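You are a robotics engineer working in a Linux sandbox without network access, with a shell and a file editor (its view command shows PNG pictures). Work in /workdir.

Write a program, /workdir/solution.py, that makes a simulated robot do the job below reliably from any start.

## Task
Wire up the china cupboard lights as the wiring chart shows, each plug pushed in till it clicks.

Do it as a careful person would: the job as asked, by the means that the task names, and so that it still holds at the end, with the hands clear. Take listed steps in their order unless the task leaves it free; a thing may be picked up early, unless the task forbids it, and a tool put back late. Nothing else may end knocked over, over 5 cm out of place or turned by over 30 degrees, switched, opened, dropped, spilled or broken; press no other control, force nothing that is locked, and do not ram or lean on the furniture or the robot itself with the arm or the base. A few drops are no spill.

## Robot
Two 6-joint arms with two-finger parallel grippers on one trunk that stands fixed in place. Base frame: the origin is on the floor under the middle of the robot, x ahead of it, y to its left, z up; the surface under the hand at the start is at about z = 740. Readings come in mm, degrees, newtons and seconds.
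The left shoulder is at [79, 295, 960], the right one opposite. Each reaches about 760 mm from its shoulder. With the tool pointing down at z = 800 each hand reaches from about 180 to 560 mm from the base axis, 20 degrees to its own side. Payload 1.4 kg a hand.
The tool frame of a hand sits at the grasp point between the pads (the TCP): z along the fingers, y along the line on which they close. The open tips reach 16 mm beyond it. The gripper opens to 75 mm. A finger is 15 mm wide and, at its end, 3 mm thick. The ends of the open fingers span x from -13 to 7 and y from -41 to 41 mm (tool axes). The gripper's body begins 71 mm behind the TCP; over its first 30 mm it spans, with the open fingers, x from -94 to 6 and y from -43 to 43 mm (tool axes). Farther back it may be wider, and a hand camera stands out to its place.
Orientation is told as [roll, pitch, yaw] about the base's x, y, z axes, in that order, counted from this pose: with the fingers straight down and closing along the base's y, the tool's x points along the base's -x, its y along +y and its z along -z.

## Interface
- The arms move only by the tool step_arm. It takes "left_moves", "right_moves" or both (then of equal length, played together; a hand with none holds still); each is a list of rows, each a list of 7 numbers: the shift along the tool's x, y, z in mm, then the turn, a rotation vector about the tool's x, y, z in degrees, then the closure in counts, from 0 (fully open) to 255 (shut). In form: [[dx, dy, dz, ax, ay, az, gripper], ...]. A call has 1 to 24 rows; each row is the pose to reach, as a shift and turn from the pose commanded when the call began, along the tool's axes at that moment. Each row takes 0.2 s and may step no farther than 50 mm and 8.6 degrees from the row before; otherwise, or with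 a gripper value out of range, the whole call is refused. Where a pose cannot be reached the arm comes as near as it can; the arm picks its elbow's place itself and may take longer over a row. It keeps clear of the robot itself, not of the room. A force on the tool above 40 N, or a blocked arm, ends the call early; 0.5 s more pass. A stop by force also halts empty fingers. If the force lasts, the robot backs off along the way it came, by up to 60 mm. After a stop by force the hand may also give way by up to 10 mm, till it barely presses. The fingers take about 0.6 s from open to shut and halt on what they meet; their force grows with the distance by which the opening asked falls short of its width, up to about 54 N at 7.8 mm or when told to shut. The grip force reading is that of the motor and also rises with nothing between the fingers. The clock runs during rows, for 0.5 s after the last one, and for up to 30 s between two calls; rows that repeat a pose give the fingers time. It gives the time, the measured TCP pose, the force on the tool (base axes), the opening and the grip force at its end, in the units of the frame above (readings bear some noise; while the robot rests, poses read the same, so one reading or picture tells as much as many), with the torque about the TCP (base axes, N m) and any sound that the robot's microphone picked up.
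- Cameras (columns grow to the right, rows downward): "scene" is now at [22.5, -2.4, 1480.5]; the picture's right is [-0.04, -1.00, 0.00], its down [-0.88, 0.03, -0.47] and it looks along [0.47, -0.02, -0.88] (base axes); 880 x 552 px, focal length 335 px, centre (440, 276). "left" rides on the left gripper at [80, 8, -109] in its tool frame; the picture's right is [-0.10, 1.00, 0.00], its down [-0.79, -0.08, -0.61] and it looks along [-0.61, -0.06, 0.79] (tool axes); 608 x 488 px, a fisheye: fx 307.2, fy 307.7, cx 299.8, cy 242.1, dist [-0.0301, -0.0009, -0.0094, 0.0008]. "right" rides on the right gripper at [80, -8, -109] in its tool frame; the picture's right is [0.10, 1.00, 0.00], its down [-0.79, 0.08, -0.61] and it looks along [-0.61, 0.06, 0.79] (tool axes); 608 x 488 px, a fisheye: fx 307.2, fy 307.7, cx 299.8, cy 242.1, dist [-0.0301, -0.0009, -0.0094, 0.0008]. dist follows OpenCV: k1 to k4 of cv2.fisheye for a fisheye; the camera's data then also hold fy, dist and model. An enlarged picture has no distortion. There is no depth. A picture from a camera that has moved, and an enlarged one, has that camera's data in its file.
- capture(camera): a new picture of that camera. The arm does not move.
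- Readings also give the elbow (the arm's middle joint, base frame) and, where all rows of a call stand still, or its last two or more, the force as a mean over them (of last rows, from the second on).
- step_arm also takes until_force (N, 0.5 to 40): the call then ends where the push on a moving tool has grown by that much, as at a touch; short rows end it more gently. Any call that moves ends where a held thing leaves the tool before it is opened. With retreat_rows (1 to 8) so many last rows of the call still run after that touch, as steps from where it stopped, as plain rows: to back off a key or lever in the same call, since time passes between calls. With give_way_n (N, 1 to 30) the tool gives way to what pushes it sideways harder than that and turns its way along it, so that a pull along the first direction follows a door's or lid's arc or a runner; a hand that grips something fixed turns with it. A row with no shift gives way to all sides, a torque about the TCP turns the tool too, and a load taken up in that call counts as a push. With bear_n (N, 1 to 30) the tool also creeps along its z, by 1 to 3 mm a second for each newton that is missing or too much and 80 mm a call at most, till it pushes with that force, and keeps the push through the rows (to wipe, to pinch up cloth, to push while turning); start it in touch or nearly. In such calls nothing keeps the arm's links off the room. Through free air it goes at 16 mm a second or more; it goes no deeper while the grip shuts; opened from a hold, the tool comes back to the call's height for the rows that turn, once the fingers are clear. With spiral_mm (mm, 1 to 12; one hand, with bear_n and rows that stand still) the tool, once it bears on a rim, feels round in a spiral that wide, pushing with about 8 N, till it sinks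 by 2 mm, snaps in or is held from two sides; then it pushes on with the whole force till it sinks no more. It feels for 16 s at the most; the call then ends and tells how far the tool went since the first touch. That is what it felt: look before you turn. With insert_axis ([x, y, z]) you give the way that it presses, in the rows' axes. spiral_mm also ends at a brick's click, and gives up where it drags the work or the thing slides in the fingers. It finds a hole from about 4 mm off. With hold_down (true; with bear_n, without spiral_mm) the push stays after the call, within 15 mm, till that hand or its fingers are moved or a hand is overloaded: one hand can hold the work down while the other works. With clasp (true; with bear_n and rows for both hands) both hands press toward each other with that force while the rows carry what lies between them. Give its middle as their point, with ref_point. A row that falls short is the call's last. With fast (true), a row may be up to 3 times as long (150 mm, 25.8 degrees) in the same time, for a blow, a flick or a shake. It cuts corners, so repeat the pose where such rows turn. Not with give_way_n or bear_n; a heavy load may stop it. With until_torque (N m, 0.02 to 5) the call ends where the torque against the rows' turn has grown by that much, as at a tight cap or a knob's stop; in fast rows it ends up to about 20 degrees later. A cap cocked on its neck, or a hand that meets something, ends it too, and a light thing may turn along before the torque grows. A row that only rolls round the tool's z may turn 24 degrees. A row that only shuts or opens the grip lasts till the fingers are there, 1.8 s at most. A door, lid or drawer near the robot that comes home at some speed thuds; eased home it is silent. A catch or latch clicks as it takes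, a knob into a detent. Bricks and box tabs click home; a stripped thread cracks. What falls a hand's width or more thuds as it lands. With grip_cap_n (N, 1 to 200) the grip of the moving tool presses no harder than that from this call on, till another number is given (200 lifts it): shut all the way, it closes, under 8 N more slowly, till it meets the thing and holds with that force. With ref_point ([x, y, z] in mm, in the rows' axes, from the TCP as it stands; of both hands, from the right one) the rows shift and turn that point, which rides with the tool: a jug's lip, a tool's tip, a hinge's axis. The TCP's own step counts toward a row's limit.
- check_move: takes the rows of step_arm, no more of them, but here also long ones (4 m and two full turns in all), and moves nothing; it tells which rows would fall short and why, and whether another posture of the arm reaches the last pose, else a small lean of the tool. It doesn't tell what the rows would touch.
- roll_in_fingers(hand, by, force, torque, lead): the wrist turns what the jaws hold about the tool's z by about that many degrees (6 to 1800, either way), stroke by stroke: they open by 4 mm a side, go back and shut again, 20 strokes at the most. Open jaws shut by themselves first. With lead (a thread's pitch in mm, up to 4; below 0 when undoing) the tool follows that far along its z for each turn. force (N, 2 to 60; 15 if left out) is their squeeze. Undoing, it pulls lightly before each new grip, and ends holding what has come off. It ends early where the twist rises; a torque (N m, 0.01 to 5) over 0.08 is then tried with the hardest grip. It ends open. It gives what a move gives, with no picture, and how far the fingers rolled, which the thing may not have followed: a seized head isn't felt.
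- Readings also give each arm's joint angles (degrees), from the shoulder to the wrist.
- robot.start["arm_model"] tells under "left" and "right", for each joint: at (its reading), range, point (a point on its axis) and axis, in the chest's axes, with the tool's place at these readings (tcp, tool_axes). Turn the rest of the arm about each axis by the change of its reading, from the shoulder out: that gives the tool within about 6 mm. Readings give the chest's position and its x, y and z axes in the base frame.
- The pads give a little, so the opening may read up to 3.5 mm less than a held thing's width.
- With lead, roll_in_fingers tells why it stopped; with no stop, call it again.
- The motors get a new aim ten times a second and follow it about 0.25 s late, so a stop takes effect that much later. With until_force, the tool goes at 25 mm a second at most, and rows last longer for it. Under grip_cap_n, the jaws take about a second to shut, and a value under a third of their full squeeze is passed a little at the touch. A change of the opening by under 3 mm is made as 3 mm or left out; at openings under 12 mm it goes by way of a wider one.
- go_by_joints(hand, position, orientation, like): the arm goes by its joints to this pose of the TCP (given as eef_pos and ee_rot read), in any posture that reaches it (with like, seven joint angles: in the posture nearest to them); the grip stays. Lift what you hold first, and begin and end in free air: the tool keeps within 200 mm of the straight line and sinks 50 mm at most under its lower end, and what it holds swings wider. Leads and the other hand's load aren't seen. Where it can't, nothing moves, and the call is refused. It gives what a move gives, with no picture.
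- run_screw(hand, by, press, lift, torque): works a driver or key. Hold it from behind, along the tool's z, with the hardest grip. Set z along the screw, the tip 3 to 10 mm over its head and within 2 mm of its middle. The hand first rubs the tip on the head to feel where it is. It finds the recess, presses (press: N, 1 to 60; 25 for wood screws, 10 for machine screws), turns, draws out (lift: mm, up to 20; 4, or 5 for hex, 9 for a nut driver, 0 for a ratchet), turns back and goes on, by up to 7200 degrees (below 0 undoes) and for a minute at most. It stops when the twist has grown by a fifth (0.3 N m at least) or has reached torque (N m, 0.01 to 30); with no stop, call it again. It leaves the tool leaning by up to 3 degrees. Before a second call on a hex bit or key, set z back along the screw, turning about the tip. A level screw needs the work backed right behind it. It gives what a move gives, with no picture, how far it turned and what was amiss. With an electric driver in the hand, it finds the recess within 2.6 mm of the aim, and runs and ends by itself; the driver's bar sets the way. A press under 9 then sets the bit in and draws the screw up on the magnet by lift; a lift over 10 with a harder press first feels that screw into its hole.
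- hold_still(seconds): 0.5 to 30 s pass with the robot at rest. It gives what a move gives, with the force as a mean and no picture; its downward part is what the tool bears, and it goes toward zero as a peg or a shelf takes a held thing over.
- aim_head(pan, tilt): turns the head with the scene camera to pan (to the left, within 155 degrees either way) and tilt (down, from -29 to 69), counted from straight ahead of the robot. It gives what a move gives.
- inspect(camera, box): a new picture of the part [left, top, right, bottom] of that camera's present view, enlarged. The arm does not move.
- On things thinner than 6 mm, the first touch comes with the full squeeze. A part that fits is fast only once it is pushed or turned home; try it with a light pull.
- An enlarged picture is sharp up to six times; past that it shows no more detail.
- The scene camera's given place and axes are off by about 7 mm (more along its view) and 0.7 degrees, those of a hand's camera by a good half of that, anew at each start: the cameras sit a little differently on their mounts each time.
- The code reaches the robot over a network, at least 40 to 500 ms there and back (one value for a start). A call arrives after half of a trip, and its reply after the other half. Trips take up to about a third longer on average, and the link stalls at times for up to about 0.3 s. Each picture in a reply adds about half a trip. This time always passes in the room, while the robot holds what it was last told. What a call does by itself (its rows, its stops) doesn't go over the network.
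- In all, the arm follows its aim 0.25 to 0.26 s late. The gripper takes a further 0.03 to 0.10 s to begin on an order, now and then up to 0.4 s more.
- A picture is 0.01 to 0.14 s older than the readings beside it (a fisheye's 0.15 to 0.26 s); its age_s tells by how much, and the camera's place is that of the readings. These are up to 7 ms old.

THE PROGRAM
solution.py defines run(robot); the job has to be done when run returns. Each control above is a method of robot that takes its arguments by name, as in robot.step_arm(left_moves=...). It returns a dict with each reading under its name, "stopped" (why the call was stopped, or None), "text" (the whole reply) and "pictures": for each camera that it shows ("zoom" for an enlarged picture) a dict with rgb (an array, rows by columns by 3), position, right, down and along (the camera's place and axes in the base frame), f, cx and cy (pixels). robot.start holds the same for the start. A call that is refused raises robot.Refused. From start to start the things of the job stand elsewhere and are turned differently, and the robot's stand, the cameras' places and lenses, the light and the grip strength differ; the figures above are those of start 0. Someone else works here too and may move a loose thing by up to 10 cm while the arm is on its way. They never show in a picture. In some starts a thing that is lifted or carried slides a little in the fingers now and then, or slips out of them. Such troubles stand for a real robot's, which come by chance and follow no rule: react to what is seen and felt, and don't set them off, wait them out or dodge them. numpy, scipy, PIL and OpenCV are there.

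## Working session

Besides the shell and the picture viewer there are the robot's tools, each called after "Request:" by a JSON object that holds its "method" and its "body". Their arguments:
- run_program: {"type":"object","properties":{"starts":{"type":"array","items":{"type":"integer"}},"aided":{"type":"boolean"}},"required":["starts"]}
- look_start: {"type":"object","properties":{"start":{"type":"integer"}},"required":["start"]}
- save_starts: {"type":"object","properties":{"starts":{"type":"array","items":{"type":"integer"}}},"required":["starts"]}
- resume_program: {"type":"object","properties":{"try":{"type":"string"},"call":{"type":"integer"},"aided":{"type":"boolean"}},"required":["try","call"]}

Start 0 reads:
clock: 0.0
left_eef_pos: [336.1, 211.1, 985.9]
left_ee_rot: [0.0, -0.9, 0.0]
left_contact_force: [1.4, -0.2, 0.5]
left_ft_torque: [0.03, 0.02, -0.03]
left_gripper_width: 74.9
left_finger_force: 0.0
left_joint angles: [15.6, 12.4, 0.0, 89.3, 77.4, 90.2, 15.6]
left_elbow: [134.0, 278.9, 1217.9]
right_eef_pos: [261.0, -84.3, 1015.3]
right_ee_rot: [0.0, -0.1, 0.1]
right_contact_force: [0.1, 0.1, -0.1]
right_ft_torque: [0.01, 0.0, -0.03]
right_gripper_width: 74.9
right_finger_force: 0.0
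right_joint angles: [41.4, 12.4, 0.0, 82.7, 84.8, 90.0, 41.3]
right_elbow: [116.9, -249.0, 1218.2]
chest position: [0.1, 0.2, 960.0]
chest axes: [[1.0, 0.0, 0.0], [0.0, 1.0, 0.0], [0.0, 0.0, 1.0]]
head pan, tilt: [-2.0, 61.7]
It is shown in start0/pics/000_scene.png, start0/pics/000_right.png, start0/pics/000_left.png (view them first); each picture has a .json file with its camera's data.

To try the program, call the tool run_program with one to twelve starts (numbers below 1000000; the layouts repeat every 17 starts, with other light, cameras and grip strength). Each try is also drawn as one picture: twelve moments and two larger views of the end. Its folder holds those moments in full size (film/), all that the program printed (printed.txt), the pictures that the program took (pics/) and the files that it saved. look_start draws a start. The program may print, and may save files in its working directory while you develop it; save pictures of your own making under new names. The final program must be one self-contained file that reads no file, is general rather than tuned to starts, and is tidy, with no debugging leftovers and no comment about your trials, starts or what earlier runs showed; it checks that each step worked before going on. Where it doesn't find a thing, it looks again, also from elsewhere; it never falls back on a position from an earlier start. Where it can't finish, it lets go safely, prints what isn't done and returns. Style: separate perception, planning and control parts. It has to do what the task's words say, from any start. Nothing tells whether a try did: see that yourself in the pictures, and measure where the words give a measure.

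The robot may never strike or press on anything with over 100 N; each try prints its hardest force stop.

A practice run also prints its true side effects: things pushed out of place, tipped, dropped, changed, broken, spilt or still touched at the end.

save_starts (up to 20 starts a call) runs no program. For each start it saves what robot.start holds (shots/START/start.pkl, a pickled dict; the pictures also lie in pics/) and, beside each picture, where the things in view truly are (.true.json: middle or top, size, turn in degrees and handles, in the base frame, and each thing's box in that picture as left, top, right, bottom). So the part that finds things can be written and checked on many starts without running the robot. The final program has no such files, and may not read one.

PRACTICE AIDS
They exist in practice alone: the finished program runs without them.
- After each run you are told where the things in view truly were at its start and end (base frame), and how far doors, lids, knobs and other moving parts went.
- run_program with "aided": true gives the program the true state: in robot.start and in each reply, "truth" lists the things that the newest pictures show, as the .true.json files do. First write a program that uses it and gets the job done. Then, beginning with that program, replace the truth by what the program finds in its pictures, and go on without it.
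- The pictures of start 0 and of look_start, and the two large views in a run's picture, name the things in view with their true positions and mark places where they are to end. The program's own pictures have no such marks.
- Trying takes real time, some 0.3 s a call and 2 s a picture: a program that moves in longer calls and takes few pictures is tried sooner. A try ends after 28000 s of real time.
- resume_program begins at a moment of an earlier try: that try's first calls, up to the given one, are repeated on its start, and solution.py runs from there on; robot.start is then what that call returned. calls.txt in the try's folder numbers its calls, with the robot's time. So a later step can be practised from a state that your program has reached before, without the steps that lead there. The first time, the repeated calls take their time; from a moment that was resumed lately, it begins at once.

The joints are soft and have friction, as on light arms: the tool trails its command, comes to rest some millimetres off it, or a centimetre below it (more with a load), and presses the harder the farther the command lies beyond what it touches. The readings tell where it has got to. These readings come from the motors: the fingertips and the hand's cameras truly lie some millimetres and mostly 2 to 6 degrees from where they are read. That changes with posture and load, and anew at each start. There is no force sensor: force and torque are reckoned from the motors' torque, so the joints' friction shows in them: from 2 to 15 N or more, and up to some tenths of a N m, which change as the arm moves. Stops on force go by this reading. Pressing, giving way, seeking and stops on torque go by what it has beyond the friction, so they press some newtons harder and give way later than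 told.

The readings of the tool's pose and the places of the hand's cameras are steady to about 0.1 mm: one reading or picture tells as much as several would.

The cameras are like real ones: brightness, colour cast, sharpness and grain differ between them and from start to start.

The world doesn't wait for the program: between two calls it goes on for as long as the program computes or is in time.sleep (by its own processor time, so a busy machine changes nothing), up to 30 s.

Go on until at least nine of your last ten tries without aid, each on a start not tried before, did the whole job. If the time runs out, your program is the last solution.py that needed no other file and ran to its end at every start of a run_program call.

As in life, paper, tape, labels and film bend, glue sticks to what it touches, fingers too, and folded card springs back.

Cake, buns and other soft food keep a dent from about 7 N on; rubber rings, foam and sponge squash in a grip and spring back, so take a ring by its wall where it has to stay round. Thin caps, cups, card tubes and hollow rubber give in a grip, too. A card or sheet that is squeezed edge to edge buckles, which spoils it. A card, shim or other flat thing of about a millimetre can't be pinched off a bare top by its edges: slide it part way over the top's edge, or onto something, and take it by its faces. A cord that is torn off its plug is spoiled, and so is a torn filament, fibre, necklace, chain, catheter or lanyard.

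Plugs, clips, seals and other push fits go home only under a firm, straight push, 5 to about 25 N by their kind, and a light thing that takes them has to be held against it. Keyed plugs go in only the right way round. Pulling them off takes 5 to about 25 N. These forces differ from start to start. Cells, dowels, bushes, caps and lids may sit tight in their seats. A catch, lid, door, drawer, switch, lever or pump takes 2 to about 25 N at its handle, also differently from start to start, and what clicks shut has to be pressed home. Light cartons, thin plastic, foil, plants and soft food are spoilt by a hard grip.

```bash
cd /workdir && ls -laR . | head -50 && cat start0/pics/*.json && nproc && free -g && python3 -V
```

```text
.:
total 16
drwxr-xr-x  4 agent agent 4096 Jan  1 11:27 .
drwxr-xr-x 22 root  root  4096 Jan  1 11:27 ..
drwxr-xr-x  2 agent agent 4096 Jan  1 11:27 pics
drwxr-xr-x  3 agent agent 4096 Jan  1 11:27 start0

./pics:
total 8
drwxr-xr-x 2 agent agent 4096 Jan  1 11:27 .
drwxr-xr-x 4 agent agent 4096 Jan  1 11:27 ..

./start0:
total 12
drwxr-xr-x 3 agent agent 4096 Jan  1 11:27 .
drwxr-xr-x 4 agent agent 4096 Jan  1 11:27 ..
drwxr-xr-x 2 agent agent 4096 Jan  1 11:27 pics

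./start0/pics:
total 1528
drwxr-xr-x 2 agent agent   4096 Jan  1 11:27 .
drwxr-xr-x 3 agent agent   4096 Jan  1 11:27 ..
-rw-r--r-- 1 agent agent    275 Jan  1  1970 000_left.json
-rw-r--r-- 1 agent agent 435503 Jan  1  1970 000_left.png
-rw-r--r-- 1 agent agent    274 Jan  1  1970 000_right.json
-rw-r--r-- 1 agent agent 408567 Jan  1  1970 000_right.png
-rw-r--r-- 1 agent agent    194 Jan  1  1970 000_scene.json
-rw-r--r-- 1 agent agent 692918 Jan  1  1970 000_scene.png
{"position": [254.1, 219.1, 1093.1], "right": [0.0982, 0.9952, 0.0011], "down": [0.7779, -0.0775, 0.6236], "along": [0.6206, -0.0604, -0.7818], "f": 307.2, "cx": 299.8, "cy": 242.1, "fy": 307.7, "dist": [-0.0301, -0.0009, -0.0094, 0.0008], "model": "fisheye", "age_s": 0.234}{"position": [180.2, -93.2, 1125.3], "right": [-0.0988, 0.9951, -0.0001], "down": [0.786, 0.0781, 0.6132], "along": [0.6102, 0.0604, -0.7899], "f": 307.2, "cx": 299.8, "cy": 242.1, "fy": 307.7, "dist": [-0.0301, -0.0009, -0.0094, 0.0008], "model": "fisheye", "age_s": 0.211}{"position": [22.5, -2.4, 1480.5], "right": [-0.0355, -0.9994, 0.0], "down": [-0.8798, 0.0312, -0.4744], "along": [0.4741, -0.0168, -0.8803], "f": 334.8, "cx": 440.0, "cy": 276.0, "age_s": 0.05}2
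               total        used        free      shared  buff/cache   available
Mem:               3           0           3           0           0           3
Swap:              0           0           0
Python 3.13.15
```

View /workdir/start0/pics/000_scene.png

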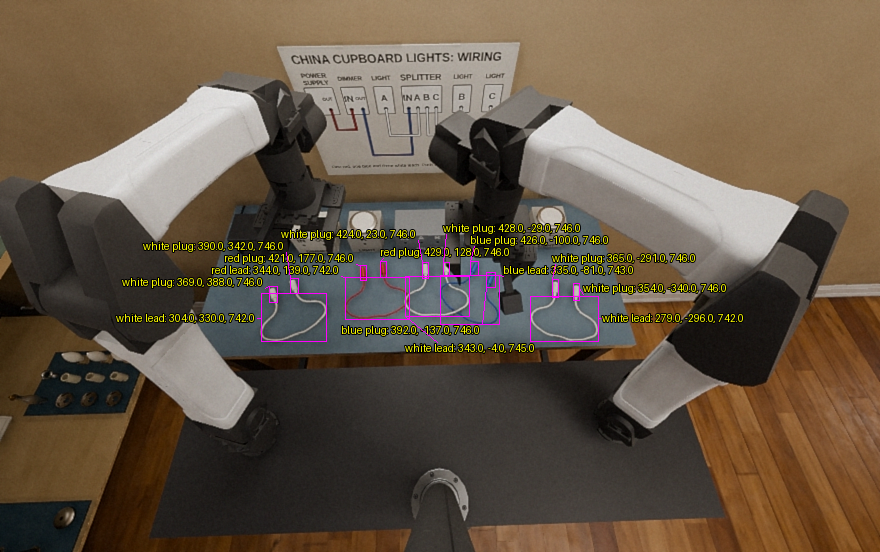

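View /workdir/start0/pics/000_right.png

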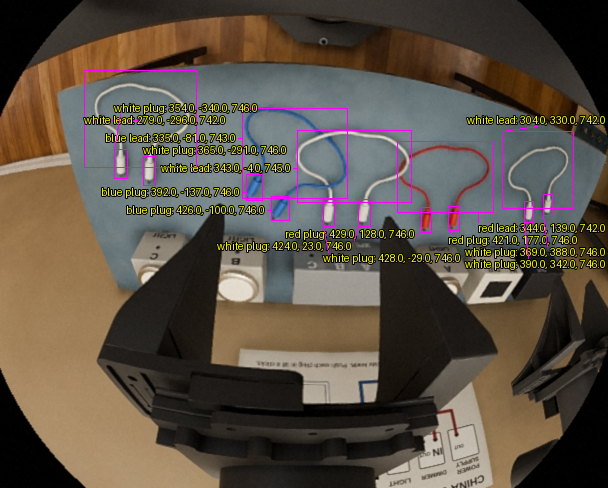

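View /workdir/start0/pics/000_left.png

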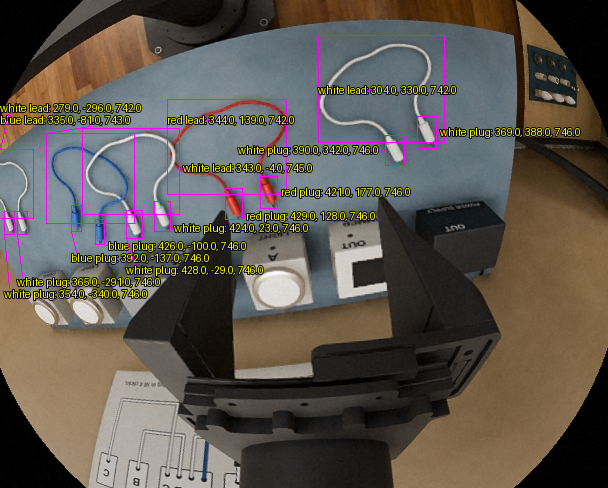

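Request:
{"method": "save_starts", "body": {"starts": [0,1,2,3,4,5,6,7,8,9,10,11,12,13,14,15,16]}}

```text
shots/0: start.pkl, pics/000_scene.true.json, pics/000_right.true.json, pics/000_left.true.json
shots/1: start.pkl, pics/000_scene.true.json, pics/000_right.true.json, pics/000_left.true.json
shots/2: start.pkl, pics/000_scene.true.json, pics/000_right.true.json, pics/000_left.true.json
shots/3: start.pkl, pics/000_scene.true.json, pics/000_right.true.json, pics/000_left.true.json
shots/4: start.pkl, pics/000_scene.true.json, pics/000_right.true.json, pics/000_left.true.json
shots/5: start.pkl, pics/000_scene.true.json, pics/000_right.true.json, pics/000_left.true.json
shots/6: start.pkl, pics/000_scene.true.json, pics/000_right.true.json, pics/000_left.true.json
shots/7: start.pkl, pics/000_scene.true.json, pics/000_right.true.json, pics/000_left.true.json
shots/8: start.pkl, pics/000_scene.true.json, pics/000_right.true.json, pics/000_left.true.json
shots/9: start.pkl, pics/000_scene.true.json, pics/000_right.true.json, pics/000_left.true.json
shots/10: start.pkl, pics/000_scene.true.json, pics/000_right.true.json, pics/000_left.true.json
shots/11: start.pkl, pics/000_scene.true.json, pics/000_right.true.json, pics/000_left.true.json
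shots/12: start.pkl, pics/000_scene.true.json, pics/000_right.true.json, pics/000_left.true.json
shots/13: start.pkl, pics/000_scene.true.json, pics/000_right.true.json, pics/000_left.true.json
shots/14: start.pkl, pics/000_scene.true.json, pics/000_right.true.json, pics/000_left.true.json
shots/15: start.pkl, pics/000_scene.true.json, pics/000_right.true.json, pics/000_left.true.json
shots/16: start.pkl, pics/000_scene.true.json, pics/000_right.true.json, pics/000_left.true.json
```

Request:
{"method": "look_start", "body": {"start": 1}}

```text
clock: 0.0
left_eef_pos: [298.2, 150.3, 985.1]
left_ee_rot: [-0.5, -0.3, -0.2]
left_contact_force: [-0.7, -0.5, 0.1]
left_ft_torque: [-0.01, 0.02, -0.03]
left_gripper_width: 75.1
left_finger_force: 0.1
left_joint angles: [27.8, 9.8, 0.0, 92.7, 76.9, 89.7, 27.6]
left_elbow: [118.0, 270.0, 1220.1]
right_eef_pos: [275.9, -440.6, 1014.8]
right_ee_rot: [-0.6, 0.0, -0.2]
right_contact_force: [0.3, -0.3, -0.4]
right_ft_torque: [-0.01, -0.04, 0.01]
right_gripper_width: 75.1
right_finger_force: 0.0
right_joint angles: [-28.1, 5.2, 0.0, 91.3, 83.2, 90.5, -28.0]
right_elbow: [99.0, -321.1, 1223.1]
chest position: [0.0, 0.1, 959.9]
chest axes: [[1.0, 0.0, 0.0], [0.0, 1.0, 0.0], [0.0, 0.0, 1.0]]
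head pan, tilt: [-1.2, 58.1]
pictures: runs/002_start1/pics/000_scene.png, runs/002_start1/pics/000_right.png, runs/002_start1/pics/000_left.png
```

```bash
cd /workdir && ls shots/0 shots/0/pics && cat shots/0/pics/000_scene.true.json && python3 -c "
import pickle
d=pickle.load(open('shots/0/start.pkl','rb'))
for k,v in d.items():
    if k=='pictures':
        for c,p in v.items(): print(c,{a:(b if a!='rgb' else b.shape) for a,b in p.items()})
    else: print(k,repr(v))
"; pip list 2>/dev/null
```

```text
shots/0:
pics
start.pkl

shots/0/pics:
000_left.json
000_left.png
000_left.true.json
000_right.json
000_right.png
000_right.true.json
000_scene.json
000_scene.png
000_scene.true.json
{"time_s": 0.0, "things": [{"name": "red lead", "centre": [344.0, 139.0, 742.0], "corners": [[307.0, 116.0, 742.0], [354.0, 65.0, 742.0], [401.0, 173.0, 746.0], [330.0, 212.0, 742.0]], "top_z": 746.0, "box": [345, 277, 409, 319]}, {"name": "red plug", "centre": [421.0, 177.0, 746.0], "size": [13.0, 13.0, 46.0], "yaw": -80.0, "tilt": 90, "foot_top_z": [740.0, 753.0], "box": [360, 265, 366, 280]}, {"name": "red plug", "centre": [429.0, 128.0, 746.0], "size": [13.0, 13.0, 46.0], "yaw": -81.0, "tilt": 90, "foot_top_z": [740.0, 753.0], "box": [380, 261, 386, 277]}, {"name": "blue lead", "centre": [335.0, -81.0, 743.0], "corners": [[289.0, -79.0, 742.0], [294.0, -144.0, 742.0], [407.0, -91.0, 746.0], [368.0, -15.0, 747.0]], "top_z": 747.0, "box": [440, 275, 499, 324]}, {"name": "blue plug", "centre": [426.0, -100.0, 746.0], "size": [13.0, 13.0, 46.0], "yaw": -116.0, "tilt": 90, "foot_top_z": [739.0, 754.0], "box": [470, 261, 478, 275]}, {"name": "blue plug", "centre": [392.0, -137.0, 746.0], "size": [13.0, 13.0, 46.0], "yaw": -116.0, "tilt": 90, "foot_top_z": [740.0, 753.0], "box": [486, 272,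 495, 287]}, {"name": "white lead", "centre": [304.0, 330.0, 742.0], "corners": [[275.0, 298.0, 742.0], [335.0, 261.0, 742.0], [350.0, 379.0, 746.0], [271.0, 396.0, 742.0]], "top_z": 746.0, "box": [261, 293, 326, 341]}, {"name": "white plug", "centre": [369.0, 388.0, 746.0], "size": [13.0, 13.0, 46.0], "yaw": -65.0, "tilt": 90, "foot_top_z": [740.0, 753.0], "box": [269, 286, 277, 302]}, {"name": "white plug", "centre": [390.0, 342.0, 746.0], "size": [13.0, 13.0, 46.0], "yaw": -65.0, "tilt": 90, "foot_top_z": [740.0, 753.0], "box": [290, 278, 298, 293]}, {"name": "white lead", "centre": [343.0, -4.0, 745.0], "corners": [[305.0, 26.0, 744.0], [339.0, -79.0, 744.0], [407.0, -29.0, 746.0], [339.0, 71.0, 746.0]], "top_z": 746.0, "box": [405, 276, 469, 316]}, {"name": "white plug", "centre": [424.0, 23.0, 746.0], "size": [13.0, 13.0, 46.0], "yaw": -88.0, "tilt": 90, "foot_top_z": [739.0, 754.0], "box": [422, 262, 428, 278]}, {"name": "white plug", "centre": [428.0, -29.0, 746.0], "size": [13.0, 13.0, 46.0], "yaw": -91.0, "tilt": 90, "foot_top_z": [740.0, 753.0], "box": [443, 262, 449, 276]}, {"name": "white lead", "centre": [279.0, -296.0, 742.0], "corners": [[238.0, -299.0, 742.0], [260.0, -369.0, 742.0], [334.0, -335.0, 746.0], [295.0, -224.0, 742.0]], "top_z": 746.0, "box": [530, 296, 598, 341]}, {"name": "white plug", "centre": [365.0, -291.0, 746.0], "size": [13.0, 13.0, 46.0], "yaw": -103.0, "tilt": 90, "foot_top_z": [740.0, 753.0], "box": [552, 279, 558, 297]}, {"name": "white plug", "centre": [354.0, -340.0, 746.0], "size": [13.0, 13.0, 46.0], "yaw": -103.0, "tilt": 90, "foot_top_z": [740.0, 753.0], "box": [573, 283, 579, 300]}]}stopped None
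text 'clock: 0.0\nleft_eef_pos: [336.1, 211.1, 985.9]\nleft_ee_rot: [0.0, -0.9, 0.0]\nleft_contact_force: [1.4, -0.2, 0.5]\nleft_ft_torque: [0.03, 0.02, -0.03]\nleft_gripper_width: 74.9\nleft_finger_force: 0.0\nleft_joint angles: [15.6, 12.4, 0.0, 89.3, 77.4, 90.2, 15.6]\nleft_elbow: [134.0, 278.9, 1217.9]\nright_eef_pos: [261.0, -84.3, 1015.3]\nright_ee_rot: [0.0, -0.1, 0.1]\nright_contact_force: [0.1, 0.1, -0.1]\nright_ft_torque: [0.01, 0.0, -0.03]\nright_gripper_width: 74.9\nright_finger_force: 0.0\nright_joint angles: [41.4, 12.4, 0.0, 82.7, 84.8, 90.0, 41.3]\nright_elbow: [116.9, -249.0, 1218.2]\nchest position: [0.1, 0.2, 960.0]\nchest axes: [[1.0, 0.0, 0.0], [0.0, 1.0, 0.0], [0.0, 0.0, 1.0]]\nhead pan, tilt: [-2.0, 61.7]'
clock 0.0
left_eef_pos [336.1, 211.1, 985.9]
left_ee_rot [0.0, -0.9, 0.0]
left_contact_force [1.4, -0.2, 0.5]
left_ft_torque [0.03, 0.02, -0.03]
left_gripper_width 74.9
left_finger_force 0.0
left_joint angles [15.6, 12.4, 0.0, 89.3, 77.4, 90.2, 15.6]
left_elbow [134.0, 278.9, 1217.9]
right_eef_pos [261.0, -84.3, 1015.3]
right_ee_rot [0.0, -0.1, 0.1]
right_contact_force [0.1, 0.1, -0.1]
right_ft_torque [0.01, 0.0, -0.03]
right_gripper_width 74.9
right_finger_force 0.0
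right_joint angles [41.4, 12.4, 0.0, 82.7, 84.8, 90.0, 41.3]
right_elbow [116.9, -249.0, 1218.2]
chest position [0.1, 0.2, 960.0]
chest axes [[1.0, 0.0, 0.0], [0.0, 1.0, 0.0], [0.0, 0.0, 1.0]]
head pan, tilt [-2.0, 61.7]
scene {'position': array([  22.5,   -2.4, 1480.5]), 'right': array([-0.0355, -0.9994,  0.    ]), 'down': array([-0.8798,  0.0312, -0.4744]), 'along': array([ 0.4741, -0.0168, -0.8803]), 'f': 334.8, 'cx': 440.0, 'cy': 276.0, 'age_s': 0.05, 'rgb': (552, 880, 3)}
right {'position': array([ 180.2,  -93.2, 1125.3]), 'right': array([-9.880e-02,  9.951e-01, -1.000e-04]), 'down': array([0.786 , 0.0781, 0.6132]), 'along': array([ 0.6102,  0.0604, -0.7899]), 'f': 307.2, 'cx': 299.8, 'cy': 242.1, 'fy': 307.7, 'dist': array([-0.0301, -0.0009, -0.0094,  0.0008]), 'model': 'fisheye', 'age_s': 0.211, 'rgb': (488, 608, 3)}
left {'position': array([ 254.1,  219.1, 1093.1]), 'right': array([0.0982, 0.9952, 0.0011]), 'down': array([ 0.7779, -0.0775,  0.6236]), 'along': array([ 0.6206, -0.0604, -0.7818]), 'f': 307.2, 'cx': 299.8, 'cy': 242.1, 'fy': 307.7, 'dist': array([-0.0301, -0.0009, -0.0094,  0.0008]), 'model': 'fisheye', 'age_s': 0.234, 'rgb': (488, 608, 3)}
arm_model {'left': {'at': [15.63, 12.39, 0.0, 89.34, 77.44, 90.25, 15.58], 'range': [[-148.0, 173.0], [-88.0, 118.0], [0.0, 0.0], [2.0, 175.0], [-88.0, 88.0], [2.0, 178.0], [-118.0, 118.0]], 'point': [[60.0, 300.0, -40.9], [79.3, 294.6, 0.0], [79.3, 294.6, 0.0], [133.8, 279.3, 257.8], [376.6, 211.4, 266.8], [415.6, 200.5, 193.3], [378.1, 211.2, 157.5]], 'axis': [[0.0, 0.0, -1.0], [0.2694, 0.963, 0.0], [0.0, 0.0, 0.0], [0.2694, 0.963, 0.0], [0.2694, 0.963, 0.0], [0.9629, -0.2694, 0.0143], [-0.015, -0.0003, 0.9999]], 'slides': [False, False, False, False, False, False, False], 'tcp': [336.1, 211.2, 25.8], 'tool_axes':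 [[-0.9999, 0.0007, -0.015], [0.0007, 1.0, 0.0003], [0.015, 0.0003, -0.9999]]}, 'right': {'at': [41.38, 12.39, 0.0, 82.74, 84.78, 90.04, 41.3], 'range': [[-148.0, 173.0], [-88.0, 118.0], [0.0, 0.0], [2.0, 175.0], [-88.0, 88.0], [2.0, 178.0], [-118.0, 118.0]], 'point': [[60.0, -300.0, -40.9], [75.0, -286.8, 0.0], [75.0, -286.8, 0.0], [117.5, -249.3, 257.9], [304.6, -84.4, 295.7], [334.3, -58.3, 221.8], [304.8, -84.4, 186.4]], 'axis': [[0.0, 0.0, 1.0], [-0.6611, 0.7503, 0.0], [0.0, 0.0, 0.0], [-0.6611, 0.7503, 0.0], [-0.6611, 0.7503, 0.0], [-0.7503, -0.6611, -0.0015], [0.0016, 0.0006, -1.0]], 'slides': [False, False, False, False, False, False, False], 'tcp': [261.0, -84.4, 55.3], 'tool_axes': [[-1.0, -0.0015, -0.0016], [-0.0015, 1.0, 0.0005], [0.0016, 0.0006, -1.0]]}}
```

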